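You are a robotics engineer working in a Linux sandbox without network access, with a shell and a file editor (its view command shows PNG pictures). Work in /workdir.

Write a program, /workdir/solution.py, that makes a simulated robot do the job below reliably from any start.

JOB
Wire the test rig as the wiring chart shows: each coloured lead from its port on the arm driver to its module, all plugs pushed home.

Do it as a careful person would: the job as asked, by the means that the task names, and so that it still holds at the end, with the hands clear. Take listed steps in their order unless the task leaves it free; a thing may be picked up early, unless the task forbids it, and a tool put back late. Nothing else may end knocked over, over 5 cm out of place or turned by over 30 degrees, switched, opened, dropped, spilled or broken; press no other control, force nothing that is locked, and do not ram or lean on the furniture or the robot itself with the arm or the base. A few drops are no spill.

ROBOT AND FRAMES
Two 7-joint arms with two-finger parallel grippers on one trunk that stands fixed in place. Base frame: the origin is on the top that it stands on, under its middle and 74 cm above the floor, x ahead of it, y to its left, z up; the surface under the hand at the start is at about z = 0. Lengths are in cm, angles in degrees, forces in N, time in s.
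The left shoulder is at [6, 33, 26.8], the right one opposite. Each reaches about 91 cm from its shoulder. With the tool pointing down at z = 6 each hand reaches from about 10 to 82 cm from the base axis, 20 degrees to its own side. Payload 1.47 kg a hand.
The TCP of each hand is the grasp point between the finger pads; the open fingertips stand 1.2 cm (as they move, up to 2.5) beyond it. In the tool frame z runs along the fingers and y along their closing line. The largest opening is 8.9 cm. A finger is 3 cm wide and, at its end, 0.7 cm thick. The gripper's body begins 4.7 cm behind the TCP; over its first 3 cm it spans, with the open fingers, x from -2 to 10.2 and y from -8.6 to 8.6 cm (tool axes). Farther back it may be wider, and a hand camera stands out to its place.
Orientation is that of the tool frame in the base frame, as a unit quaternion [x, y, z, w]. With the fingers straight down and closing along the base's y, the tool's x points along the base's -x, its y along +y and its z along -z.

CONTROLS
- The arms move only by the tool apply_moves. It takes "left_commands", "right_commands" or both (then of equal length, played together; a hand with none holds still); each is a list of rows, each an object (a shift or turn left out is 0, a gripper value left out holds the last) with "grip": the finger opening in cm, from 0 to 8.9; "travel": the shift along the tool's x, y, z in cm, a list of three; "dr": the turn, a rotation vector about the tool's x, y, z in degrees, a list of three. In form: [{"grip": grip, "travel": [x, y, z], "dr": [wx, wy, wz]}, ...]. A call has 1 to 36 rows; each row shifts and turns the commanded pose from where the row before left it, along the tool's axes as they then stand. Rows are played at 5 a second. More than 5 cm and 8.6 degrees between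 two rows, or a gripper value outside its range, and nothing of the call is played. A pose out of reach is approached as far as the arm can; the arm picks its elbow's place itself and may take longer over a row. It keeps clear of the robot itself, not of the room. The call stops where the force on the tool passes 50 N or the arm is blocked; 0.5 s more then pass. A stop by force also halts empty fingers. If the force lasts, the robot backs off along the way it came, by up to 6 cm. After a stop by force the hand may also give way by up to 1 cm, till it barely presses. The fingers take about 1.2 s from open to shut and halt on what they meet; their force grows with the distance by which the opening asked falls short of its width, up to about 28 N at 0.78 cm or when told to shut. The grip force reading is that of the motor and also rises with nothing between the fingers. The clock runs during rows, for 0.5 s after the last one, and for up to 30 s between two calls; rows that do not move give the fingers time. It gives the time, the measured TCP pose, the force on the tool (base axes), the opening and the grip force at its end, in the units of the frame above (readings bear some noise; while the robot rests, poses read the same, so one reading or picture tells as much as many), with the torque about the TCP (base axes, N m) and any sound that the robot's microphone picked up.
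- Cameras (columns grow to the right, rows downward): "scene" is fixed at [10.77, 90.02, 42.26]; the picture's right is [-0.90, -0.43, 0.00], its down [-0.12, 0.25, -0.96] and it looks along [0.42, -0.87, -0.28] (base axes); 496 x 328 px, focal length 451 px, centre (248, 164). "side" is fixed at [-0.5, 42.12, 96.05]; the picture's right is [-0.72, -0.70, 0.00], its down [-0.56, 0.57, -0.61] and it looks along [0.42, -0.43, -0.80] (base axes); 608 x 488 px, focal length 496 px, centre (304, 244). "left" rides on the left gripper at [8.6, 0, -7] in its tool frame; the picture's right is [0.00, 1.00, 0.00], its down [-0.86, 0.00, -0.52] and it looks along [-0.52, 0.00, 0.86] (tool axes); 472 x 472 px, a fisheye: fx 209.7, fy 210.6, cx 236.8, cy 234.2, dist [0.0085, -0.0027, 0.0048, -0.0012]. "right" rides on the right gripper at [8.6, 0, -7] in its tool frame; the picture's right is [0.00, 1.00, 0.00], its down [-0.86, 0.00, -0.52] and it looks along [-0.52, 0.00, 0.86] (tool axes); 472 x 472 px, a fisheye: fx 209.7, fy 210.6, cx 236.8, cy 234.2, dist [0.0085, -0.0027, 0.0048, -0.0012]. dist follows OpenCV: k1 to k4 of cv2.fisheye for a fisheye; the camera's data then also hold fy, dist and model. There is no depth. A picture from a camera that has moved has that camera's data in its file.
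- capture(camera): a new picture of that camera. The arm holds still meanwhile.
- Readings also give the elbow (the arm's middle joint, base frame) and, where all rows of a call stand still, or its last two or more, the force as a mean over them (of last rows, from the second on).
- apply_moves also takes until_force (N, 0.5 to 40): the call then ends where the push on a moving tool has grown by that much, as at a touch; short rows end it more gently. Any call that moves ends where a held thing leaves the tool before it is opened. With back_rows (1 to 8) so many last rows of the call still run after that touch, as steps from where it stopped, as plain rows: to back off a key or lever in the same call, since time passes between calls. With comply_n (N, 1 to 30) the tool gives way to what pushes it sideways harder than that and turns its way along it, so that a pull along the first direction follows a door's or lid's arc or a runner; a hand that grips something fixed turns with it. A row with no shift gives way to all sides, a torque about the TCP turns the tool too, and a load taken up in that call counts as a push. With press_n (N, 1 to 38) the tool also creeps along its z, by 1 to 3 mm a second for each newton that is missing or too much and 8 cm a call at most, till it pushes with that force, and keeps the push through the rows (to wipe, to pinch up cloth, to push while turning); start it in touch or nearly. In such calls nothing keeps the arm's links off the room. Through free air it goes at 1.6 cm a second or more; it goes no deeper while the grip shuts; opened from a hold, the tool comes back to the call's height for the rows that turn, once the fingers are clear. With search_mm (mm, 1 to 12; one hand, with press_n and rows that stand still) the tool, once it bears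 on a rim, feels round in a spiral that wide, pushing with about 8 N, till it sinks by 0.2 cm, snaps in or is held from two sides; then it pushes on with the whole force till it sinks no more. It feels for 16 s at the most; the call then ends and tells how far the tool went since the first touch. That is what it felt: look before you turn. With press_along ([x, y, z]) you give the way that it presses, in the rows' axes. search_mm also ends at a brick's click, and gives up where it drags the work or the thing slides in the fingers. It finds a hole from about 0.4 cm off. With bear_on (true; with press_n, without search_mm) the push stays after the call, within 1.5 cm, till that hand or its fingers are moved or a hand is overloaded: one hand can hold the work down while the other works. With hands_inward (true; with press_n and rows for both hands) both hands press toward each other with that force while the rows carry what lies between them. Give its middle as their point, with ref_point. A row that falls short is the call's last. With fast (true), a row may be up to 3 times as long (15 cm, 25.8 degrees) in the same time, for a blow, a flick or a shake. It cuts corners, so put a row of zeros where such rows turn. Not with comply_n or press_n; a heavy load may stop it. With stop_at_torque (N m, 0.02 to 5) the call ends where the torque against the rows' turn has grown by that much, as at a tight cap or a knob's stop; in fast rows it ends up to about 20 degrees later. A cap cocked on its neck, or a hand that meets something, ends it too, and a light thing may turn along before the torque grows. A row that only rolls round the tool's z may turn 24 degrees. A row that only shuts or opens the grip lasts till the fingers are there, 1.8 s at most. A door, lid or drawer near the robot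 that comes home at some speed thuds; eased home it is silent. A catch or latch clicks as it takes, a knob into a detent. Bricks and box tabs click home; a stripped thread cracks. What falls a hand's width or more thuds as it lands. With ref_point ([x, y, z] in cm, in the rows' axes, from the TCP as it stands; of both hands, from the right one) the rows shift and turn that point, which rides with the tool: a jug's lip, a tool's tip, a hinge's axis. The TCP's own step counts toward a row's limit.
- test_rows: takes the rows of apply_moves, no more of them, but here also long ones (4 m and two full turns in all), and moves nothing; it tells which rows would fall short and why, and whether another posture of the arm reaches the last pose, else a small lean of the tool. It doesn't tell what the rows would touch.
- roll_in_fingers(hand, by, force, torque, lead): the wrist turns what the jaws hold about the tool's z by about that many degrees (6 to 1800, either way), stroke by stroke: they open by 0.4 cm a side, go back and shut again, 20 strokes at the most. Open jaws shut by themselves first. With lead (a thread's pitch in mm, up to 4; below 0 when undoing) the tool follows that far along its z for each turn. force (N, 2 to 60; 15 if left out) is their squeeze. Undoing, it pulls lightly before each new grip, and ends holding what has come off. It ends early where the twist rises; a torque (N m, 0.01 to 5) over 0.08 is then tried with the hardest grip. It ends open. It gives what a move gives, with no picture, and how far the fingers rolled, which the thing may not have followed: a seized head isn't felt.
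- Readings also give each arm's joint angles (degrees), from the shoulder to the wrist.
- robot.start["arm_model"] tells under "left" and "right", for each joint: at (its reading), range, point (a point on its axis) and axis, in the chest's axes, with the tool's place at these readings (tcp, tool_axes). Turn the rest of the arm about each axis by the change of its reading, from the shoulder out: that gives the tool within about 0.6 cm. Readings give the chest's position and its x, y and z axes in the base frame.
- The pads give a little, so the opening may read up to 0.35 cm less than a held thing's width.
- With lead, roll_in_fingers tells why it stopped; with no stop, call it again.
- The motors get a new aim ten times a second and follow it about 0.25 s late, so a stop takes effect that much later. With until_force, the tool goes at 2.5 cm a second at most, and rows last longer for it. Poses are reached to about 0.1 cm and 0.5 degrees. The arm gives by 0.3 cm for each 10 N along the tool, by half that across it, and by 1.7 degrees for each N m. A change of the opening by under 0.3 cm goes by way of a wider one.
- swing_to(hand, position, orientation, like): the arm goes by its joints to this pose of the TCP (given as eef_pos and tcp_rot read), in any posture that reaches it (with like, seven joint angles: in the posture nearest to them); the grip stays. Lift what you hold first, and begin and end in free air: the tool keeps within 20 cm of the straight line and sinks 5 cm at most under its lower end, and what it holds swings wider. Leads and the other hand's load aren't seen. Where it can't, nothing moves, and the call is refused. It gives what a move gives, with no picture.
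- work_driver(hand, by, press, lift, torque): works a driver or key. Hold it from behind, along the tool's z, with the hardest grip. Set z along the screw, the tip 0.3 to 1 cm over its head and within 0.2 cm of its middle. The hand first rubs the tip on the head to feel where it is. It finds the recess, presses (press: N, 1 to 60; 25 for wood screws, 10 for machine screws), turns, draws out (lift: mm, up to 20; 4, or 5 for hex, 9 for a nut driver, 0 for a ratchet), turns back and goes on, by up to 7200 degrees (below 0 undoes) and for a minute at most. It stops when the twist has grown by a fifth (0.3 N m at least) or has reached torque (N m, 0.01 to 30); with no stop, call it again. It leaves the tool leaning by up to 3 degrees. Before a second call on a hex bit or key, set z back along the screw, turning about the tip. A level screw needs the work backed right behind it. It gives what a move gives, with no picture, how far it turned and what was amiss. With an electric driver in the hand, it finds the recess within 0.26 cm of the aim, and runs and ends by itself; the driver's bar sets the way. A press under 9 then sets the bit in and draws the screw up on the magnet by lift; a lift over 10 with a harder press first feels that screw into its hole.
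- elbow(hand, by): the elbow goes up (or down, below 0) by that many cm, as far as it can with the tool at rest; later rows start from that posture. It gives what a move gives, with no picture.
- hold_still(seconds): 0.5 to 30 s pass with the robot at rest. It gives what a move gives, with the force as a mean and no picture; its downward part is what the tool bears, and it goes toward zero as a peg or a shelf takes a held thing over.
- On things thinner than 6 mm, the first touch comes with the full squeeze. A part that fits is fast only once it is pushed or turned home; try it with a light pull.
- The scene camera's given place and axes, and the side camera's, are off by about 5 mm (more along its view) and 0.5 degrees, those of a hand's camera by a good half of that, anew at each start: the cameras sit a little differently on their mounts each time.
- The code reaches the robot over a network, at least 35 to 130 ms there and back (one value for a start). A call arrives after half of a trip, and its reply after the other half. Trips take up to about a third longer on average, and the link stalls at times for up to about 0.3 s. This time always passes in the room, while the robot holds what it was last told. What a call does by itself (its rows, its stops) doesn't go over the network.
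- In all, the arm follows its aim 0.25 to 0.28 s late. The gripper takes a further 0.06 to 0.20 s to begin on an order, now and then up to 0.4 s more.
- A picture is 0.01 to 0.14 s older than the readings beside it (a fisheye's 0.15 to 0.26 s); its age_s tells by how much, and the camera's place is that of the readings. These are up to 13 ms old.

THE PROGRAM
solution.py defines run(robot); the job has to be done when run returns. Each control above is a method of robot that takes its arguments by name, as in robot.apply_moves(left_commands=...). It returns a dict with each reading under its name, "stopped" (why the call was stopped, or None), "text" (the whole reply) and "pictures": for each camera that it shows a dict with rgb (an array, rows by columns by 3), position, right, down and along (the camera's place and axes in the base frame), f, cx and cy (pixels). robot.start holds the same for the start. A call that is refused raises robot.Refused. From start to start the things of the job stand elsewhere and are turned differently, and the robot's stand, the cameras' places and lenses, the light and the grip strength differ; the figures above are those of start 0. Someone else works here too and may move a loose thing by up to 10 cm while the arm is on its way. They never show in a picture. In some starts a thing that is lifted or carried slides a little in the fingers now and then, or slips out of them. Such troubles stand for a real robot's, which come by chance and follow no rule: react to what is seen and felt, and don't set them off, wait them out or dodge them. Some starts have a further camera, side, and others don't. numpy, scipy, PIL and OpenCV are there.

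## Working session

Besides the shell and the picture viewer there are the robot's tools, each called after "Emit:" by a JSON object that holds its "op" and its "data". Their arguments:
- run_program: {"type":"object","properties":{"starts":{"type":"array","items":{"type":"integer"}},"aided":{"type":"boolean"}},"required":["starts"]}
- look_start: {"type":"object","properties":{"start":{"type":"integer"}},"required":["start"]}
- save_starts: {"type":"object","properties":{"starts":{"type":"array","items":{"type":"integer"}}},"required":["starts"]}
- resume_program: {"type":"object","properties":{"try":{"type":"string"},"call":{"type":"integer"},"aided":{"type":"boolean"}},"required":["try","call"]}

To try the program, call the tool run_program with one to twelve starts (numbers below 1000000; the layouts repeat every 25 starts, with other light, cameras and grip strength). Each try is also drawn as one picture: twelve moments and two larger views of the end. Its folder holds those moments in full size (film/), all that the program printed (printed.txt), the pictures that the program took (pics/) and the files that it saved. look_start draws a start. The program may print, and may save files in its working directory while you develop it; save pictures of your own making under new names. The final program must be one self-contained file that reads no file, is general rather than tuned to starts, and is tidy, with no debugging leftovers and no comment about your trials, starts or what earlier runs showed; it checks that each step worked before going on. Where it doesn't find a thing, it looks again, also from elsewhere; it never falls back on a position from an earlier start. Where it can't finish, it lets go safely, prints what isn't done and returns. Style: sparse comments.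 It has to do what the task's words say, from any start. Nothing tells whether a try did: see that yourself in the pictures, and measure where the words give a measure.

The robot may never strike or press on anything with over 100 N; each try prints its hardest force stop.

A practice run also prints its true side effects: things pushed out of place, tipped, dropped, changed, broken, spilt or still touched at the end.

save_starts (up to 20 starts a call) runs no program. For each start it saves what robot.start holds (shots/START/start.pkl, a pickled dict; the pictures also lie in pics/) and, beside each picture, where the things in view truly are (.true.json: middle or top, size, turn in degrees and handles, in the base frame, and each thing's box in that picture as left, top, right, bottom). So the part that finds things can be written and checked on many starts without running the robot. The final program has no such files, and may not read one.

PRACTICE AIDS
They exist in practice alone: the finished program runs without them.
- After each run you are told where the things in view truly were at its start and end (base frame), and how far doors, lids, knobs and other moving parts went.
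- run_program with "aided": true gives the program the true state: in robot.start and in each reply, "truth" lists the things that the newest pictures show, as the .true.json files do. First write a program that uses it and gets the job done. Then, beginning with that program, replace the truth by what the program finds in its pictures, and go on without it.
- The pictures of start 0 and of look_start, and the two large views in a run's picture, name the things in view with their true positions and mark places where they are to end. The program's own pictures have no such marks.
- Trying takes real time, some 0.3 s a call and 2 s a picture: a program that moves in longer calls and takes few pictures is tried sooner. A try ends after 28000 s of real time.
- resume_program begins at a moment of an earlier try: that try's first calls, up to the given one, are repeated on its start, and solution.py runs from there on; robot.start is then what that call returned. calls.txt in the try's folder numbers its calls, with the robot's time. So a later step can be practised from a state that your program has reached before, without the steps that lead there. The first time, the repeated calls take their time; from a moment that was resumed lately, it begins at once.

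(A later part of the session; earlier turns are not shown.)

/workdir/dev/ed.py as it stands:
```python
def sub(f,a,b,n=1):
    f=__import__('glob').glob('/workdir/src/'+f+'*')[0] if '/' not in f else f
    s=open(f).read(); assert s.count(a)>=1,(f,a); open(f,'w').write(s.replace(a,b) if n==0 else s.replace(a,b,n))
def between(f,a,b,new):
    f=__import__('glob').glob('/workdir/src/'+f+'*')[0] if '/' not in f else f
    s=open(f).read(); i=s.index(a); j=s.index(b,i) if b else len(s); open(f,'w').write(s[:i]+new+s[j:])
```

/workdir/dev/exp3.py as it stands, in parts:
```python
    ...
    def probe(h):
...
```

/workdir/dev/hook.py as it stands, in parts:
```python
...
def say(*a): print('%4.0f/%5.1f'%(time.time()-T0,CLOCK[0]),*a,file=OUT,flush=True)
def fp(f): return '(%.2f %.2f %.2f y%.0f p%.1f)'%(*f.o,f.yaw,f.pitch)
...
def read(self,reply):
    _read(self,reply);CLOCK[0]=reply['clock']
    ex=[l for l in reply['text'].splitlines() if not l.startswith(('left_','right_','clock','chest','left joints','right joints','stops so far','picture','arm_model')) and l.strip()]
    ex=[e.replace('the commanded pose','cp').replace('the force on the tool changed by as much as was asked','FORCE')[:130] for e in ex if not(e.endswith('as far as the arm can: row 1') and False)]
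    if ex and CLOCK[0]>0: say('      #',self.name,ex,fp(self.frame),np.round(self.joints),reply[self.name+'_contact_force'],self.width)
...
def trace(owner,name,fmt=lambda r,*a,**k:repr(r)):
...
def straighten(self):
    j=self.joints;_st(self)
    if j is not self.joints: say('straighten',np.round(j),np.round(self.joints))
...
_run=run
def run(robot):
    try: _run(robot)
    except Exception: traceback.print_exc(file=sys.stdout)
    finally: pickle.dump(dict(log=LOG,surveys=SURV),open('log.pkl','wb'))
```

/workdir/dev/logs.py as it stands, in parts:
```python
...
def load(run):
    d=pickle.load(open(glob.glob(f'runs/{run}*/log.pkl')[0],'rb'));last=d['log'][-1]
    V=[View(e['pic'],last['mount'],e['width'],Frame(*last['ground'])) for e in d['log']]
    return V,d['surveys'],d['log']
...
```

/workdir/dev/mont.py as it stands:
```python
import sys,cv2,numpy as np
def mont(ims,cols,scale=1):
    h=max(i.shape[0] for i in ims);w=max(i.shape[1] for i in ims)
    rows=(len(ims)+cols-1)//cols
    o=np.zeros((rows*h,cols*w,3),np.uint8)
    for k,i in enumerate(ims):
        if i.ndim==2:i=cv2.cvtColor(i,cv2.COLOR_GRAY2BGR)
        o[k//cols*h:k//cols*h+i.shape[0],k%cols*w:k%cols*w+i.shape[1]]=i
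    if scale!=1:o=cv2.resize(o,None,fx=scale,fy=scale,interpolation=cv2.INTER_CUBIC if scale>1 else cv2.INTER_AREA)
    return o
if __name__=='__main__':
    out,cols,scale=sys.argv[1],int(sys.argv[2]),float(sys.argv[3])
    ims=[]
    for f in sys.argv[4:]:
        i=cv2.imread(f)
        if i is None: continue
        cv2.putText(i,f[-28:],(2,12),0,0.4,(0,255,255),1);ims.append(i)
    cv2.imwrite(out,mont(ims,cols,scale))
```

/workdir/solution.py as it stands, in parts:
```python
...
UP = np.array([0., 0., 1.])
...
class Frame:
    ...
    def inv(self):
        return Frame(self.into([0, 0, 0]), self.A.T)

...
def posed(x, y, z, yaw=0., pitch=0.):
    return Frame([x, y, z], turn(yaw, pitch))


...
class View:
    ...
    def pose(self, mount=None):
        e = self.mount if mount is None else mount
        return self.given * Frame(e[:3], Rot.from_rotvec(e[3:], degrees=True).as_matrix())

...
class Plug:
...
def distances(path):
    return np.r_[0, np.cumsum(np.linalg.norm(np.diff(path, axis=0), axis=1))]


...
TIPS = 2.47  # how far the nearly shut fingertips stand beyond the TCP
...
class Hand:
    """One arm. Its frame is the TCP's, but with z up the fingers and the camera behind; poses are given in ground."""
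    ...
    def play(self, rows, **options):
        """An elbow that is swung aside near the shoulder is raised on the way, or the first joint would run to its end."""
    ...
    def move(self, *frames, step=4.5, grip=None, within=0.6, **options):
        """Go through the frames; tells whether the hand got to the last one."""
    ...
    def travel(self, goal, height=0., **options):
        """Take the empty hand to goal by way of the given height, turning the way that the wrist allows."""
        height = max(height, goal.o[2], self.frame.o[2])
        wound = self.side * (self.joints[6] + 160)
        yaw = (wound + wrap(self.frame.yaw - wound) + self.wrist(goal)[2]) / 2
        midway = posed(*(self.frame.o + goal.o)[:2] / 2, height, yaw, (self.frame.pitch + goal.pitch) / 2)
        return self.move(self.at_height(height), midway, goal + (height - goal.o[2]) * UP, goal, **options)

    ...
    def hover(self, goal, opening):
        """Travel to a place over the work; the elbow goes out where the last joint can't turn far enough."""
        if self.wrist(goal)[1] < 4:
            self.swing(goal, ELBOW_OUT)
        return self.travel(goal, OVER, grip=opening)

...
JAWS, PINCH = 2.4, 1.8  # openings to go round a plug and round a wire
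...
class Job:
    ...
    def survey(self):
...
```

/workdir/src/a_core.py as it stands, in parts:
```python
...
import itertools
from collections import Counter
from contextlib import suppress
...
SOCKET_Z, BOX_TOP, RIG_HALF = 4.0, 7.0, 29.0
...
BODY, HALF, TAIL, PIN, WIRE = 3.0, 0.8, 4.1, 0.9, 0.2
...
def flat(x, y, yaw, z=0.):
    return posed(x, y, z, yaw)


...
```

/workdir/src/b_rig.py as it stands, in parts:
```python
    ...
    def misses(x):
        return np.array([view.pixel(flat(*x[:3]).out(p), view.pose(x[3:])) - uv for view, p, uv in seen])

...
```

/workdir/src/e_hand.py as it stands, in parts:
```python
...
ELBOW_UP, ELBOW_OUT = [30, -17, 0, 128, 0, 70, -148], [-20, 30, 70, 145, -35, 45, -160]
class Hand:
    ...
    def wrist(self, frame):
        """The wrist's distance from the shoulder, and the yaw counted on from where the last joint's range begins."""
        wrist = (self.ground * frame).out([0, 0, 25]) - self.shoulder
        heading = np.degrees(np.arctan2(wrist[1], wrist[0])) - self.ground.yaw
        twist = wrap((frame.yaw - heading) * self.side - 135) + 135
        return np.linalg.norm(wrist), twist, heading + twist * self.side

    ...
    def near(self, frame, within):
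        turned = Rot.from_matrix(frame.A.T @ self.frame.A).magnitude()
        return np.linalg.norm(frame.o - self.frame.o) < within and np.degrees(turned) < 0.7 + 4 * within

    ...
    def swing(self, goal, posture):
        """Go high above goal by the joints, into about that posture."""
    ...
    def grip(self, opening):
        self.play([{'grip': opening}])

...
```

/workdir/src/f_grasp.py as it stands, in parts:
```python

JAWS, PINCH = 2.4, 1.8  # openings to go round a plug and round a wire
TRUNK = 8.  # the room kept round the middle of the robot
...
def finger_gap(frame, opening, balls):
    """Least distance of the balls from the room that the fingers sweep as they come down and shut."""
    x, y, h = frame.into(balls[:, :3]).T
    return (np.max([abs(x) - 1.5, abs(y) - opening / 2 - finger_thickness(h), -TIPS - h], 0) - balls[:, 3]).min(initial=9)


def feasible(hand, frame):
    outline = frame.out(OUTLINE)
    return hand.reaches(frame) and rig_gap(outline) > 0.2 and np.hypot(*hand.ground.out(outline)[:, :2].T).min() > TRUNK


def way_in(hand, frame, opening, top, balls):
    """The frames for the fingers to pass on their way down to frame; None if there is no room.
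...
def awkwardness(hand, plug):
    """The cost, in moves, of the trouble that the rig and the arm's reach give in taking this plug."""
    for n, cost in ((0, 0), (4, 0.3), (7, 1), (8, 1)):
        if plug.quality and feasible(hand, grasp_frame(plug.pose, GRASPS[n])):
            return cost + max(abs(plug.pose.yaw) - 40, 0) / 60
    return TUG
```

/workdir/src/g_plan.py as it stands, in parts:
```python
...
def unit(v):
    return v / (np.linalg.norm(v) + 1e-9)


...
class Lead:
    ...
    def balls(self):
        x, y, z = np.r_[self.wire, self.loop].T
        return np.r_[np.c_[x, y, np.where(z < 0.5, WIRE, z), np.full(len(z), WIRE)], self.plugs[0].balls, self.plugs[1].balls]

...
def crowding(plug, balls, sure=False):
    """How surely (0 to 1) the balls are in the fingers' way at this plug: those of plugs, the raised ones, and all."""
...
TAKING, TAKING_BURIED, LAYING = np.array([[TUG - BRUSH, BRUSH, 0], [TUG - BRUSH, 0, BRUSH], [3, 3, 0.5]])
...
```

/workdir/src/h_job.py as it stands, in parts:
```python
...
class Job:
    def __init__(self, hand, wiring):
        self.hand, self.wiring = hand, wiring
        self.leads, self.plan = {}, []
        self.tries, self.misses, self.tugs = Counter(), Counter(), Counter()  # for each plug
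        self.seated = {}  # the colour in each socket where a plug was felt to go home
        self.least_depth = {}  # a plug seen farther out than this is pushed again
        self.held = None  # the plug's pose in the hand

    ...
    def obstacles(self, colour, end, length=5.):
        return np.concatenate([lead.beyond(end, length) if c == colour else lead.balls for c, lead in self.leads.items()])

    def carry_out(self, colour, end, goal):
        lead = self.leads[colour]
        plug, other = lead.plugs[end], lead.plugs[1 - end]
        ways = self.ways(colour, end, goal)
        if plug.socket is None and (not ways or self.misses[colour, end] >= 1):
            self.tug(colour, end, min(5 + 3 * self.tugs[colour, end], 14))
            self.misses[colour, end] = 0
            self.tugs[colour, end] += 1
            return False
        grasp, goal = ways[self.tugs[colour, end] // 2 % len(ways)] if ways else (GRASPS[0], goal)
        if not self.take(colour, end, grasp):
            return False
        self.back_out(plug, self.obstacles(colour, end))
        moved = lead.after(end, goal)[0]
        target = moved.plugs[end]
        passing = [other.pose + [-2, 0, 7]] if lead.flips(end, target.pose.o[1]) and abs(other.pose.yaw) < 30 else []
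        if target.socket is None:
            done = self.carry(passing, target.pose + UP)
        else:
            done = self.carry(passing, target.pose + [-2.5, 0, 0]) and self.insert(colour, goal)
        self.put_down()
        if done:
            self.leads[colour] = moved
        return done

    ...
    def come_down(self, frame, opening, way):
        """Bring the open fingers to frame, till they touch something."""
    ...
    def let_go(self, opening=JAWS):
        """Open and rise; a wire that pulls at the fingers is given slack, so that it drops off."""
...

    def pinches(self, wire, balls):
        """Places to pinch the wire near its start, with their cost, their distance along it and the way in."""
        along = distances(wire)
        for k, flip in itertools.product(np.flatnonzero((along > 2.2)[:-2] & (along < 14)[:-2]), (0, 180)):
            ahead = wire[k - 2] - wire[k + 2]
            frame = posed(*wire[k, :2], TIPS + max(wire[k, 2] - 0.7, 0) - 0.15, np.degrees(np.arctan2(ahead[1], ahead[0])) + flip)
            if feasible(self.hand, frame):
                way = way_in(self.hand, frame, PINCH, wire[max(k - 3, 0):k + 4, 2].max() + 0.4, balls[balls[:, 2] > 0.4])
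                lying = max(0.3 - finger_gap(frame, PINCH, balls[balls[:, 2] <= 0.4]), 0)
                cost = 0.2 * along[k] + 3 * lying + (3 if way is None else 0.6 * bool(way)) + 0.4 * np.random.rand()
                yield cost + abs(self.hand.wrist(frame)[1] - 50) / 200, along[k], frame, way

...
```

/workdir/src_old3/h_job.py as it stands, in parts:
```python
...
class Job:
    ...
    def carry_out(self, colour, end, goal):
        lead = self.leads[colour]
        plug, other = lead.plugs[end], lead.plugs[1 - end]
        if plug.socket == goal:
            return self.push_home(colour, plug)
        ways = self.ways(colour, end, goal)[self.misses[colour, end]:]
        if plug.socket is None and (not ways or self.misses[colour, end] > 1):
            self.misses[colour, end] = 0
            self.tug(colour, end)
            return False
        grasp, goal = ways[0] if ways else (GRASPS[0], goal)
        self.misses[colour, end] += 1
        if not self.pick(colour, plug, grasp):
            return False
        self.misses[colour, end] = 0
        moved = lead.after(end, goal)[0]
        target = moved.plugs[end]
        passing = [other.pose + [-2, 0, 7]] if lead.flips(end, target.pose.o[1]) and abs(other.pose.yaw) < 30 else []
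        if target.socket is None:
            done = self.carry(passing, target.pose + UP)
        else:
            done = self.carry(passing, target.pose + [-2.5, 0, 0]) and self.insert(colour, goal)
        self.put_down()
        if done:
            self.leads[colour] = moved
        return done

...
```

```bash
cd /workdir && cat mk.sh dev/ed.py dev/lib.py; sed -n '296,306p' runs/016_start218/calls.txt; grep -A5 "S11 " runs/016_start218/log.txt | cut -c1-160; ls runs/016_start218 runs/015_start3
```

```text
#!/bin/bash
cd /workdir
if [ "$1" = final ]; then cat src/[a-y]_*.py > solution.py; else cat src/[a-y]_*.py dev/hook.py > solution.py; fi
python3 -c "NOLOG=1;exec(open('solution.py').read())" && wc -l solution.py
def sub(f,a,b,n=1):
    f=__import__('glob').glob('/workdir/src/'+f+'*')[0] if '/' not in f else f
    s=open(f).read(); assert s.count(a)>=1,(f,a); open(f,'w').write(s.replace(a,b) if n==0 else s.replace(a,b,n))
def between(f,a,b,new):
    f=__import__('glob').glob('/workdir/src/'+f+'*')[0] if '/' not in f else f
    s=open(f).read(); i=s.index(a); j=s.index(b,i) if b else len(s); open(f,'w').write(s[:i]+new+s[j:])
import glob,pickle,sys,time,json
sys.path.insert(0,'dev')
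exec(''.join(open(f).read() for f in sorted(glob.glob('src/[a-y]_*.py'))))
from mont import mont
np.set_printoptions(precision=3,suppress=True,linewidth=160)
def tint(v):
    o=np.zeros(v.rgb.shape,np.float32)
    for n,c in zip(HUES,[(0,0,255),(0,255,255),(0,255,0),(255,100,0)]): o+=v.colours[n][...,None]*c
    o[v.clear==0]=o[v.clear==0]*0.5+v.rgb[v.clear==0][...,::-1]*0.3+40
    return np.clip(o,0,255).astype(np.uint8)
BGR={'red':(0,0,255),'yellow':(0,200,220),'green':(0,170,0),'blue':(255,100,0)}
def topview(b,k=9,wires=None):
    xs=np.arange(3,-40,-1/k);ys=np.arange(42,-42,-1/k)
    ims=[];
    P=grid(xs,ys,0.3)
    acc=np.zeros((len(xs),len(ys),3));w=np.zeros((len(xs),len(ys)))+1e-9
    for v in b.views:
        d=np.linalg.norm(P-v.pose().o,axis=-1);ww=v.shows(P)*(20/d)**30
        acc+=v.sample(P,v.rgb)[...,::-1]*ww[...,None];w+=ww
    im=(acc/w[...,None]*0.5+110).astype(np.uint8)
    px=lambda p:(int((42-p[1])*k),int((3-p[0])*k))
    for c in HUES:
        W=b.wires[c]
        if W is not None:
            for i in range(len(W)-1): cv2.line(im,px(W[i]),px(W[i+1]),BGR[c],1+int(W[i,2]>0.55)+int(W[i,2]>1.5)+int(W[i,2]>3))
        for p in b.plugs[c]:
            q=p.pose.out([[0,.8,0],[0.9,0,0],[0,-.8,0],[-3,-.8,0],[-3,.8,0]])
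            cv2.polylines(im,[np.array([px(a) for a in q])],True,BGR[c],2 if p.socket is not None else 1)
    for y in SOCKETS: cv2.circle(im,px((0.5,y)),3,(0,0,0),-1)
    return im
def show(b):
    for c in HUES:
        W=b.wires[c]
        print('  %-6s'%c,' | '.join('%s (%.2f %.2f %.2f) y%.0f p%.0f q%.2f'%(p.socket,*p.pose.o,p.pose.yaw,p.pose.pitch,p.quality) for p in b.plugs[c]),'L=%.1f'%np.linalg.norm(np.diff(W,axis=0),axis=1).sum() if W is not None else '')
296 616.5 s apply_moves
297 617.6 s hold_still
298 617.8 s capture
299 620.8 s apply_moves
300 621.9 s hold_still
301 622.0 s capture
302 624.2 s apply_moves
303 625.3 s hold_still
304 625.4 s capture
305 628.2 s apply_moves
306 629.3 s hold_still
 781/629.3 __init__ S11 True
        red   None (-6.03 -24.06 0.86 y-30 p0.4) q0.92 | None (-8.28 -15.54 0.81 y-51 p-0.7) q0.91 L=37.9
        yellow2 (0.02 6.90 4.00 y0 p0.0) q0.92 | None (-8.16 -12.14 0.86 y-22 p-1.5) q0.93 L=38.0
        green None (-15.24 24.84 0.79 y33 p0.6) q0.87 | None (-18.77 18.64 1.11 y-25 p-2.3) q0.81 L=4.4
        blue  None (-5.31 13.32 0.84 y-16 p1.4) q0.88 | None (-9.92 5.11 0.86 y-27 p1.2) q0.80 L=38.8
 786/629.3 improve 32.6 (9.5) y0>6 b0>5 b1>1 g1>4 r1>3 r0>0 g0>7
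runs/015_start3:
calls.txt
film
film.png
pics
printed.txt
solution.py

runs/016_start218:
calls.txt
film
film.png
log.pkl
log.txt
pics
printed.txt
solution.py
```

```bash
cd /workdir && cat > dev/exp.sh <<'E'
#!/bin/bash
# exp.sh RUN file : src + hook + state of RUN + experiment
cd /workdir
python3 - $1 > /tmp/state.py <<'P'
import pickle,sys,glob
d=pickle.load(open(glob.glob(f'runs/{sys.argv[1]}*/log.pkl')[0],'rb'))['log'][-1]
print(f'''
def restore(robot):
    hand=Hand(robot,'left');hand.ground=Frame({d['ground'][0].tolist()},{d['ground'][1].tolist()});hand.mount[:]={d['mount'].tolist()};hand.read(robot.start)
    return Job(hand,{{'yellow': (2, 6), 'red': (3, 0), 'green': (4, 7), 'blue': (5, 1)}})
LIMIT=1e9''')
P
cat src/[a-y]_*.py dev/hook.py /tmp/state.py $2 > solution.py
python3 -c "NOLOG=1;exec(open('solution.py').read())" && echo built
E
chmod +x dev/exp.sh
cat > dev/x1.py <<'E'

def drag(job,colour,dx,dy,by,force,end=None):
    hand=job.hand;lead=job.leads[colour]
    plug=[p for p in lead.plugs if p.socket is None]
    plug=max(plug,key=lambda p:p.middle[1]*(end or 1))
    frame=posed(*plug.middle[:2],plug.top+TIPS,plug.pose.yaw)
    hand.hover(frame+4*UP,0)
    hand.move(frame+0.8*UP,within=0.15)
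    hand.move(frame+-0.5*UP,step=0.4,until_force=3)
    say('touch',fp(hand.frame),'expected',fp(frame))
    to=posed(*hand.frame.o+[dx,dy,0],frame.yaw+by)
    hand.play([{}]*2+hand.rows([to],0.5),press_n=force)
    say('dragged',fp(hand.frame),hand.force,'plug was',fp(plug.pose),'want',fp(to*frame.inv()*plug.pose))
    hand.move(hand.frame+6*UP)
    job.survey()
def _run(robot):
    job=restore(robot);job.seated={2:'yellow'};job.least_depth={2:-0.2}
    hand=job.hand
    job.survey()
    drag(job,'yellow',0,4,15,5)
    drag(job,'red',-2,-3,30,8,1)
    drag(job,'blue',0,-4,20,5,-1)
    hand.straighten();hand.travel(hand.ground.inv()*posed(38,12,16),grip=JAWS)
    out=[]
    for r,h,tw,p in itertools.product(range(14,30,2),(-75,-50,-25,0,25),(5,30,60,90,150),(0,-15,15)):
        f=hand.ground.inv()*posed(6+r*np.cos(np.radians(h)),33+r*np.sin(np.radians(h)),3,h+tw,p)
        rows=hand.rows([f+9*UP,f],15)
        try: t=robot.test_rows(left_commands=rows)
        except robot.Refused as e: t={'text':'REF'+str(e)}
        out.append((r,h,tw,p,len(rows),t['text']))
        if len(out)<3: print(t)
    pickle.dump(out,open('probe.pkl','wb'))
E
dev/exp.sh 016_start218 dev/x1.py
```

```text
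built
```

Emit:
{"op": "resume_program", "data": {"try": "016_start218", "call": 306, "aided": true}}

```text
start 218: the program ran to its end; ended at 823 s after 667 calls; force stops 0; side effects: none; picture: runs/017_start218/film.png
truly, at the start (base frame, cm): yellow lead middle [14.1, -1.3, 0.4]; yellow plug middle [24.2, 5.6, 0.8], turned -68.0 degrees; yellow plug middle [25.9, -0.2, 0.8], turned -71.0 degrees; red lead middle [15.6, -5.9, 0.4]; red plug middle [27.7, -7.3, 0.8], turned -114.0 degrees; red plug middle [24.9, -13.8, 0.8], turned -113.0 degrees; green lead middle [18.3, 22.9, 0.4]; green plug middle [26.4, 31.8, 0.8], turned -59.0 degrees; green plug middle [30.3, 25.7, 0.8], turned -65.0 degrees; blue lead middle [22.3, 23.2, 0.4]; blue plug middle [34.0, 19.2, 0.8], turned -127.0 degrees; blue plug middle [29.4, 13.3, 0.8], turned -122.0 degrees; folded red t-shirt middle [19.0, 53.8, 3.1], turned -89.0 degrees; folded red t-shirt middle [19.3, 54.2, 1.0], turned -91.0 degrees
truly, at the end (base frame, cm): yellow lead middle [21.7, 7.7, 1.1]; yellow plug middle [35.8, 13.8, 3.9], turned -87.0 degrees; yellow plug middle [28.1, -4.9, 0.8], turned -120.0 degrees; red lead middle [19.6, -4.2, 0.4]; red plug middle [28.4, -7.8, 0.8], turned -143.0 degrees; red plug middle [30.4, -11.4, 0.8], turned -107.0 degrees; green lead middle [13.7, 20.9, 0.6]; green plug middle [20.4, 30.8, 0.8], turned -48.0 degrees; green plug middle [17.9, 26.0, 1.2], turned -97.0 degrees; blue lead middle [18.8, 20.8, 0.4]; blue plug middle [30.9, 20.8, 0.8], turned -113.0 degrees; blue plug middle [27.1, 10.2, 0.8], turned -120.0 degrees; leaflet middle [50.9, -62.0, 15.4], turned -90.0 degrees; clamp plate middle [33.0, -37.0, 2.3], turned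 -90.0 degrees; relay middle [25.0, -44.0, 2.4], turned -90.0 degrees; vacuum pump middle [25.0, -37.8, 3.8], turned -90.0 degrees
.0, 3.0] degrees about the base axes)", 'left hand would fall short': "row 11, 12 (row 11: the arm would meet the robot's body; short by 0.8 cm and 2.0 degrees; no clear posture reaches the last pose from here; it does with the tool turned by [6.0, 13.0, 3.0] degrees about the base axes)", 'truth': [{'name': 'yellow lead', 'centre': [21.7, 7.7, 1.1], 'corners': [[14.9, 6.6, 0.2], [26.1, -3.7, 0.9], [33.6, 13.6, 3.8], [18.3, 12.6, 0.6]], 'top_z': 3.8}, {'name': 'yellow plug', 'centre': [35.8, 13.8, 3.9], 'size': [1.6, 1.6, 5.0], 'yaw': -87.0, 'tilt': 92, 'foot_top_z': [3.0, 4.8]}, {'name': 'yellow plug', 'centre': [28.1, -4.9, 0.8], 'size': [1.6, 1.6, 5.0], 'yaw': -120.0, 'tilt': 89, 'foot_top_z': [0.0, 1.7]}, {'name': 'red lead', 'centre': [19.6, -4.2, 0.4], 'corners': [[12.5, -4.1, 0.2], [28.2, -10.7, 0.8], [27.0, -6.0, 0.8], [14.6, 1.1, 0.6]], 'top_z': 0.8}, {'name': 'red plug', 'centre': [28.4, -7.8, 0.8], 'size': [1.6, 1.6, 5.0], 'yaw': -143.0, 'tilt': 90, 'foot_top_z': [0.0, 1.6]}, {'name': 'red plug', 'centre': [30.4, -11.4, 0.8], 'size': [1.6, 1.6, 5.0], 'yaw': -107.0, 'tilt': 90, 'foot_top_z': [0.0, 1.6]}, {'name': 'green lead', 'centre': [13.7, 20.9, 0.6], 'corners': [[10.6, 14.6, 0.3], [13.6, 13.3, 0.2], [18.7, 29.3, 0.8], [13.3, 26.3, 1.4]], 'top_z': 1.4}, {'name': 'green plug', 'centre': [20.4, 30.8, 0.8], 'size': [1.6, 1.6, 5.0], 'yaw': -48.0, 'tilt': 90, 'foot_top_z': [0.0, 1.6]}, {'name': 'green plug', 'centre': [17.9, 26.0, 1.2], 'size': [1.6, 1.6, 5.0], 'yaw': -97.0, 'tilt': 87, 'foot_top_z': [0.0, 2.5]}, {'name': 'blue lead', 'centre': [18.8, 20.8, 0.4], 'corners': [[11.8, 21.2, 0.2], [25.1, 11.3, 0.8], [28.8, 21.7, 0.8], [14.1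, 26.7, 0.2]], 'top_z': 0.8}, {'name': 'blue plug', 'centre': [30.9, 20.8, 0.8], 'size': [1.6, 1.6, 5.0], 'yaw': -113.0, 'tilt': 90, 'foot_top_z': [0.0, 1.6]}, {'name': 'blue plug', 'centre': [27.1, 10.2, 0.8], 'size': [1.6, 1.6, 5.0], 'yaw': -120.0, 'tilt': 90, 'foot_top_z': [0.0, 1.6]}, {'name': 'leaflet', 'centre': [50.9, -62.0, 15.4], 'size': [50.0, 21.8, 30.9], 'yaw': -90.0, 'tilt': 0, 'foot_top_z': [0.0, 30.9]}, {'name': 'clamp plate', 'centre': [33.0, -37.0, 2.3], 'size': [12.4, 4.6, 0.5], 'yaw': -90.0, 'tilt': 0, 'foot_top_z': [2.0, 2.5]}, {'name': 'relay', 'centre': [25.0, -44.0, 2.4], 'size': [2.6, 2.6, 3.2], 'yaw': -90.0, 'tilt': 0, 'foot_top_z': [0.8, 4.0]}, {'name': 'vacuum pump', 'centre': [25.0, -37.8, 3.8], 'size': [4.0, 4.0, 6.0], 'yaw': -90.0, 'tilt': 0, 'foot_top_z': [0.8, 6.8]}], 'pictures': {}}
```

```bash
cd /workdir && cut -c1-200 runs/017_start218/log.txt | grep -v "green\|^$"; python3 - <<'E'
import pickle,re,collections
o=pickle.load(open('runs/017_start218/probe.pkl','rb'))
D={k[:4]:k for k in o}
for p in (0,-15,15):
    print('pitch',p,'   rows r; groups heading -75..25; in group twist 5,30,60,90,150')
    for r in range(14,30,2):
        line='%2d '%r
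        for h in (-75,-50,-25,0,25):
            for tw in (5,30,60,90,150):
                t=D[r,h,tw,p][5]
                line+='R' if t.startswith('REF') else '.' if 'short' not in t or 'no row' in t else 'B' if 'body' in t else 'x'
            line+=' '
        print(line)
print(collections.Counter(re.sub(r'[-\d\.]+','',k[5])[:160] for k in o).most_common(12))
E
```

```text
 427/630.9 straighten [  33.    3.  -49.  124.   11.   83. -166.] [  32.  -18.    1.  131.    0.   66. -147.]
 456/646.8 __init__ S0 True
        red   None (-5.47 -18.62 0.84 y-16 p0.3) q0.92 | None (-8.37 -15.58 0.85 y-51 p0.2) q0.90 L=37.9
        yellow2 (0.06 6.90 4.00 y0 p0.0) q0.91 | None (-8.35 -12.06 0.84 y-22 p-1.3) q0.93 L=38.0
        blue  None (-5.33 13.33 0.85 y-17 p1.3) q0.89 | None (-9.82 5.17 0.87 y-26 p0.8) q0.80 L=38.2
 466/661.2       # left ["stopped in row 4 (left hand): FORCE; cp now lies on the row's line, as far along as the tool got"] (-9.91 -11.50 4.04 y-22 p-0.0) [  52.   13.    8.  136.   -4.   31. -139.] 
 466/661.2 touch (-9.91 -11.50 4.04 y-22 p-0.0) expected (-9.74 -11.51 4.18 y-22 p0.0)
 472/663.8 dragged (-9.87 -7.45 3.56 y-7 p-0.2) [-0.4  0.6 -1.6] plug was (-8.35 -12.06 0.84 y-22 p-1.3) want (-8.42 -7.68 0.70 y-7 p-1.3)
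 500/680.6 __init__ S1 True
        red   None (-5.46 -18.62 0.83 y-16 p-0.2) q0.92 | None (-8.34 -15.62 0.86 y-52 p0.4) q0.89 L=37.8
        yellow2 (0.05 6.90 4.00 y0 p0.0) q0.91 | None (-8.33 -12.07 0.83 y-26 p-0.9) q0.93 L=38.0
        blue  None (-5.33 13.32 0.84 y-17 p1.1) q0.89 | None (-9.82 5.16 0.90 y-27 p1.1) q0.79 L=38.4
 509/696.3       # left ["stopped in row 4 (left hand): FORCE; cp now lies on the row's line, as far along as the tool got"] (-9.15 -14.49 4.03 y-52 p0.2) [  46.   18.   14.  130.   -8.   33. -166.] [
 509/696.3 touch (-9.15 -14.49 4.03 y-52 p0.2) expected (-9.25 -14.43 4.13 y-52 p0.0)
 513/698.9 dragged (-11.18 -17.44 3.47 y-22 p-0.2) [-0.8 -0.1 -0.2] plug was (-8.34 -15.62 0.86 y-52 p0.4) want (-9.76 -18.06 0.76 y-22 p0.4)
 540/715.9 __init__ S2 True
        red   None (-5.61 -18.88 0.81 y-17 p0.2) q0.92 | None (-8.19 -16.04 0.80 y-54 p-0.5) q0.90 L=37.9
        yellow2 (0.04 6.90 4.00 y0 p0.0) q0.91 | None (-8.18 -12.71 0.84 y-31 p-0.2) q0.94 L=37.9
        blue  None (-5.34 13.32 0.84 y-17 p1.3) q0.89 | None (-9.82 5.15 0.87 y-26 p1.1) q0.80 L=37.8
 551/731.7       # left ["stopped in row 4 (left hand): FORCE; cp now lies on the row's line, as far along as the tool got"] (-11.12 5.65 4.35 y-26 p-0.1) [  43.  -11.    3.  166.    2.   26. -163.] [
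 551/731.7 touch (-11.12 5.65 4.35 y-26 p-0.1) expected (-11.16 5.82 4.14 y-26 p0.0)
 557/734.3 dragged (-11.17 1.66 4.05 y-7 p-0.1) [-0.7  1.1  2.7] plug was (-9.82 5.15 0.87 y-26 p1.1) want (-9.63 1.48 1.08 y-6 p1.1)
 580/750.9 __init__ S3 True
        red   None (-5.59 -18.87 0.86 y-17 p0.1) q0.92 | None (-8.18 -16.04 0.87 y-54 p0.0) q0.88 L=38.0
        yellow2 (-0.07 6.90 4.00 y0 p0.0) q0.75 | None (-8.15 -12.70 0.85 y-32 p-0.4) q0.94 L=38.0
        blue  None (-9.04 2.48 0.86 y-30 p1.7) q0.89 | None (-5.16 13.20 0.82 y-23 p1.3) q0.88 L=38.3
pitch 0    rows r; groups heading -75..25; in group twist 5,30,60,90,150
14 BBxxx BBxxx BBxxx BBxxx BBxxx 
16 Bxxxx Bxxxx Bxxxx Bxxxx Bxxxx 
18 ....B ....B B.... B.... B.... 
20 ..... ..... ..... ..... ..... 
22 ..... ..... ..... ..... ..... 
24 ..... ..... ..... ..... ..... 
26 ..... ..... ..... ..... ..... 
28 ..... ..... ..... ..... ..... 
pitch -15    rows r; groups heading -75..25; in group twist 5,30,60,90,150
14 B..xx B..xx B..xx BB.xx BB.xx 
16 ...Bx ...Bx ...Bx ...Bx ...Bx 
18 ....x ....x ....x ....x ....x 
20 ....x ....x ....x ....x ....x 
22 ....x ....x ....x ....x ....x 
24 ..... ..... ..... ..... ..... 
26 ..... ..... ..... ..... ..... 
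28 ..... ..... ..... ..... ..... 
pitch 15    rows r; groups heading -75..25; in group twist 5,30,60,90,150
14 BBBx. BxBx. BxBx. BxBx. BxBx. 
16 BxxB. BxxB. BxxB. xxxx. Bxx.. 
18 xxx.. xxx.. xxx.. xxx.. Bxx.. 
20 xx... xx... xx... xx... xx... 
22 xx... xx... xx... xx... xx... 
24 ..... ..... ..... ..... ..... 
26 ..... ..... ..... ..... ..... 
28 ...B. ..... ..... ..... ..... 
[('every row is in reach', 428), ('left hand would fall short: row  (row : joint ,  at its end ( is at the shoulder); short by  cm and  degrees; another posture of the arm reaches the last pose)', 63), ("left hand would fall short: row ,  (row : the arm would meet the robot's body; short by  cm and  degrees; no clear posture reaches the last pose from here; it d", 23), ('left hand would fall short: row ,  (row : joint ,  at its end ( is at the shoulder); short by  cm and  degrees; no clear posture reaches the last pose from here', 16), ('left hand would fall short: row  (row : joint ,  at its end ( is at the shoulder); short by  cm and  degrees; no clear posture reaches the last pose from here; ', 11), ("left hand would fall short: row  (row : the arm would meet the robot's body; short by  cm and  degrees; another posture of the arm reaches the last pose)", 11), ('left hand would fall short: row ,  (row : joint ,  at its end ( is at the shoulder); short by  cm and  degrees; another posture of the arm reaches the last pose', 10), ('left hand would fall short: row  (row : joint  at its end ( is at the shoulder); short by  cm and  degrees; another posture of the arm reaches the last pose)', 7), ("left hand would fall short: row , ,  (row : the arm would meet the robot's body; short by  cm and  degrees; no clear posture reaches the last pose from here; it", 6), ("left hand would fall short: row  (row :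 the arm would meet the robot's body; short by  cm and  degrees; no clear posture reaches the last pose from here; it doe", 5), ('left hand would fall short: row , ,  (row : joint ,  at its end ( is at the shoulder); short by  cm and  degrees; no clear posture reaches the last pose from he', 4), ("left hand would fall short: row , ,  (row : the arm would meet the robot's body; short by  cm and  degrees; no clear posture reaches the last pose from here)", 2)]
```

```bash
cd /workdir && cp -r src src_old4 && python3 - <<'E'
exec(open('dev/ed.py').read())
between('h','    def pinches(self','\n\ndef run(', '''    def pinches(self, plug, wire, balls):
        """Places to pinch a plug's pin or its wire, with their cost, their distance along the wire and the way in."""
        along = distances(wire)
        places = [(plug.pose.out([1.7, 0, -0.5]), plug.pose.A[:, 0], plug.top, 0.)] * bool(plug.quality)
        places += [([*wire[k, :2], max(wire[k, 2] - 0.7, 0) - 0.15], wire[k - 2] - wire[k + 2], wire[max(k - 3, 0):k + 4, 2].max() + 0.4, along[k])
                   for k in np.flatnonzero((along > 2.2)[:-2] & (along < 17)[:-2])]
        for (tips, ahead, top, far), flip in itertools.product(places, (0, 180)):
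            frame = posed(*tips + TIPS * UP, np.degrees(np.arctan2(ahead[1], ahead[0])) + flip)
            if feasible(self.hand, frame):
                way = way_in(self.hand, frame, PINCH, top, balls[balls[:, 2] > 0.4])
                lying = max(0.3 - finger_gap(frame, PINCH, balls[balls[:, 2] <= 0.4]), 0) * bool(far)
                cost = 0.2 * far + 4 * lying + (6 if way is None else 0.6 * bool(way)) + 0.4 * np.random.rand()
                yield cost + abs(self.hand.wrist(frame)[1] - 50) / 200, far, frame, way

    def tug(self, colour, end):
        """Pull a plug that the fingers can't get round to a free place, by its pin or its wire."""
        hand, lead, earlier = self.hand, self.leads[colour], self.tugs[colour, end]
        plug, other, around = lead.plugs[end], lead.plugs[1 - end], self.obstacles(colour, end, 20)
        pinches = list(self.pinches(plug, lead.wire[::1 - 2 * end], around))
        _, along, frame, way = min(pinches, key=lambda p: p[0] + sum(abs(p[1] - e) < 2 for e in earlier), default=[0, 0, None, 0])
        earlier.append(along)
        if frame is None:
            return
        slack, reach = np.clip((along - 3) / 6, 0, 1), np.linalg.norm((plug.pose.o - frame.o)[:2])

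        def trouble(there):
            return (awkwardness(hand, there) + crowding(there, around) @ TAKING + abs(there.pose.yaw) / 60
                    + max(there.pose.o[0] + 3.5, 0) + 0.15 * max(-10 - there.pose.o[0], 0) + max(abs(there.middle[1]) - RIG_HALF, 0)
                    + max(np.linalg.norm(there.middle - other.middle) - 29, 0))

        def cost(to):
            line = (plug.pose.o - to.o) * [1, 1, 0]
            towed = flat(*(to.o + reach * unit(line))[:2], np.degrees(np.arctan2(line[1], line[0])), HALF)
            towed = towed if np.linalg.norm(line) > reach else plug.pose
            return ((1 - slack) * trouble(Plug(to * frame.inv() * plug.pose)) + slack * trouble(Plug(towed))
                    + 9 * (not feasible(hand, to)) + 0.1 * abs(np.linalg.norm(to.o - frame.o) - 4)
                    + 2 * max(-finger_gap(to + (frame.o - to.o) / 2 + UP, 0.4, around), 0))
        turns = (0, np.clip(-plug.pose.yaw, -60, 60))
        to = min((posed(*frame.o + [dx, dy, 0], frame.yaw + by) for dx in range(-12, 7, 2) for dy in range(-10, 11, 2)
                  for by in turns), key=cost)
        if hand.hover(frame + 6 * UP, PINCH):
            self.come_down(frame, PINCH, way)
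            hand.move(hand.frame + 0.08 * UP)
            hand.grip(0)
            if hand.width > 0.2:
                hand.move(hand.frame + UP)
                hand.move(to + 1.2 * UP, step=1, until_force=min(2 + 3 * len(earlier), 14))
                hand.move(hand.frame + -0.9 * UP, until_force=3)
        self.let_go(PINCH)
''')
sub('h',"self.tries, self.misses, self.tugs = Counter(), Counter(), Counter()  # for each plug","self.tries, self.misses, self.tugs = Counter(), Counter(), defaultdict(list)  # for each plug")
sub('h',"""            self.tug(colour, end, min(5 + 3 * self.tugs[colour, end], 14))
            self.misses[colour, end] = 0
            self.tugs[colour, end] += 1
""","""            self.tug(colour, end)
            self.misses[colour, end] = 0
""")
sub('h',"ways[self.tugs[colour, end] // 2 % len(ways)]","ways[len(self.tugs[colour, end]) // 2 % len(ways)]")
sub('a',"from collections import Counter","from collections import Counter, defaultdict")
sub('f',"JAWS, PINCH = 2.4, 1.8  # openings to go round a plug and round a wire","JAWS, PINCH = 2.4, 1.5  # openings to go round a plug, and round a wire or a pin")
E
cat > dev/x1.py <<'E'

trace(Job,'come_down',lambda r,s,f,o,w:'want %s got %s way %s'%(fp(f),fp(s.hand.frame),w and [fp(x) for x in w]))
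trace(Hand,'grip',lambda r,s,o:'%.1f -> %.2f'%(o,s.width))
def _run(robot):
    job=restore(robot);job.seated={2:'yellow'};job.least_depth={2:-0.2}
    hand=job.hand
    job.survey()
    for c in('yellow','red'):
        lead=job.leads[c];e=max((e for e in(0,1) if lead.plugs[e].socket is None),key=lambda e:lead.plugs[e].middle[1])
        job.tug(c,e);say(job.tugs);job.survey()
    hand.straighten();hand.travel(hand.ground.inv()*posed(38,12,25),grip=JAWS)
    out=[];Hand.read=_read
    for r,h,tw,p in itertools.product((20,23,26,29,33),(-25,10),(0,-15,-30,-45),(0,-15,15)):
        f=hand.ground.inv()*posed(6+r*np.cos(np.radians(h)),33+r*np.sin(np.radians(h)),3,h+tw,p)
        hand.swing(f,ELBOW_OUT);ok=hand.near(f+22*UP,1)
        rows=hand.rows([f+9*UP,f],4.5)
        try: t=robot.test_rows(left_commands=rows)
        except robot.Refused as e: t={'text':'REF'+str(e)}
        out.append((r,h,tw,p,len(rows),t['text'],ok,hand.joints,hand.wrist(f)))
    pickle.dump(out,open('probe.pkl','wb'))
E
dev/exp.sh 016_start218 dev/x1.py
```

```text
built
```

Emit:
{"op": "resume_program", "data": {"try": "016_start218", "call": 306}}

```text
start 218: the program ran to its end; ended at 1126 s after 427 calls; force stops 0; side effects: none; picture: runs/018_start218/film.png
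truly, at the start (base frame, cm): yellow lead middle [14.1, -1.3, 0.4]; yellow plug middle [24.2, 5.6, 0.8], turned -68.0 degrees; yellow plug middle [25.9, -0.2, 0.8], turned -71.0 degrees; red lead middle [15.6, -5.9, 0.4]; red plug middle [27.7, -7.3, 0.8], turned -114.0 degrees; red plug middle [24.9, -13.8, 0.8], turned -113.0 degrees; green lead middle [18.3, 22.9, 0.4]; green plug middle [26.4, 31.8, 0.8], turned -59.0 degrees; green plug middle [30.3, 25.7, 0.8], turned -65.0 degrees; blue lead middle [22.3, 23.2, 0.4]; blue plug middle [34.0, 19.2, 0.8], turned -127.0 degrees; blue plug middle [29.4, 13.3, 0.8], turned -122.0 degrees; folded red t-shirt middle [19.0, 53.8, 3.1], turned -89.0 degrees; folded red t-shirt middle [19.3, 54.2, 1.0], turned -91.0 degrees
truly, at the end (base frame, cm): yellow lead middle [21.7, 7.2, 1.2]; yellow plug middle [35.9, 13.9, 4.1], turned -90.0 degrees; yellow plug middle [27.7, -6.0, 0.8], turned -117.0 degrees; red lead middle [19.1, -4.9, 0.4]; red plug middle [28.1, -8.7, 0.8], turned -138.0 degrees; red plug middle [30.1, -11.6, 0.8], turned -107.0 degrees; green lead middle [13.0, 22.3, 0.6]; green plug middle [21.0, 30.9, 0.8], turned -59.0 degrees; green plug middle [17.2, 26.3, 1.2], turned -110.0 degrees; blue lead middle [18.0, 21.9, 0.4]; blue plug middle [30.7, 20.8, 0.8], turned -107.0 degrees; blue plug middle [26.3, 12.8, 0.8], turned -116.0 degrees; leaflet middle [50.9, -62.0, 15.4], turned -90.0 degrees; clamp plate middle [33.0, -37.0, 2.3], turned -90.0 degrees; relay middle [25.0, -44.0, 2.4], turned -90.0 degrees; vacuum pump middle [25.0, -37.8, 3.8], turned -90.0 degrees
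```

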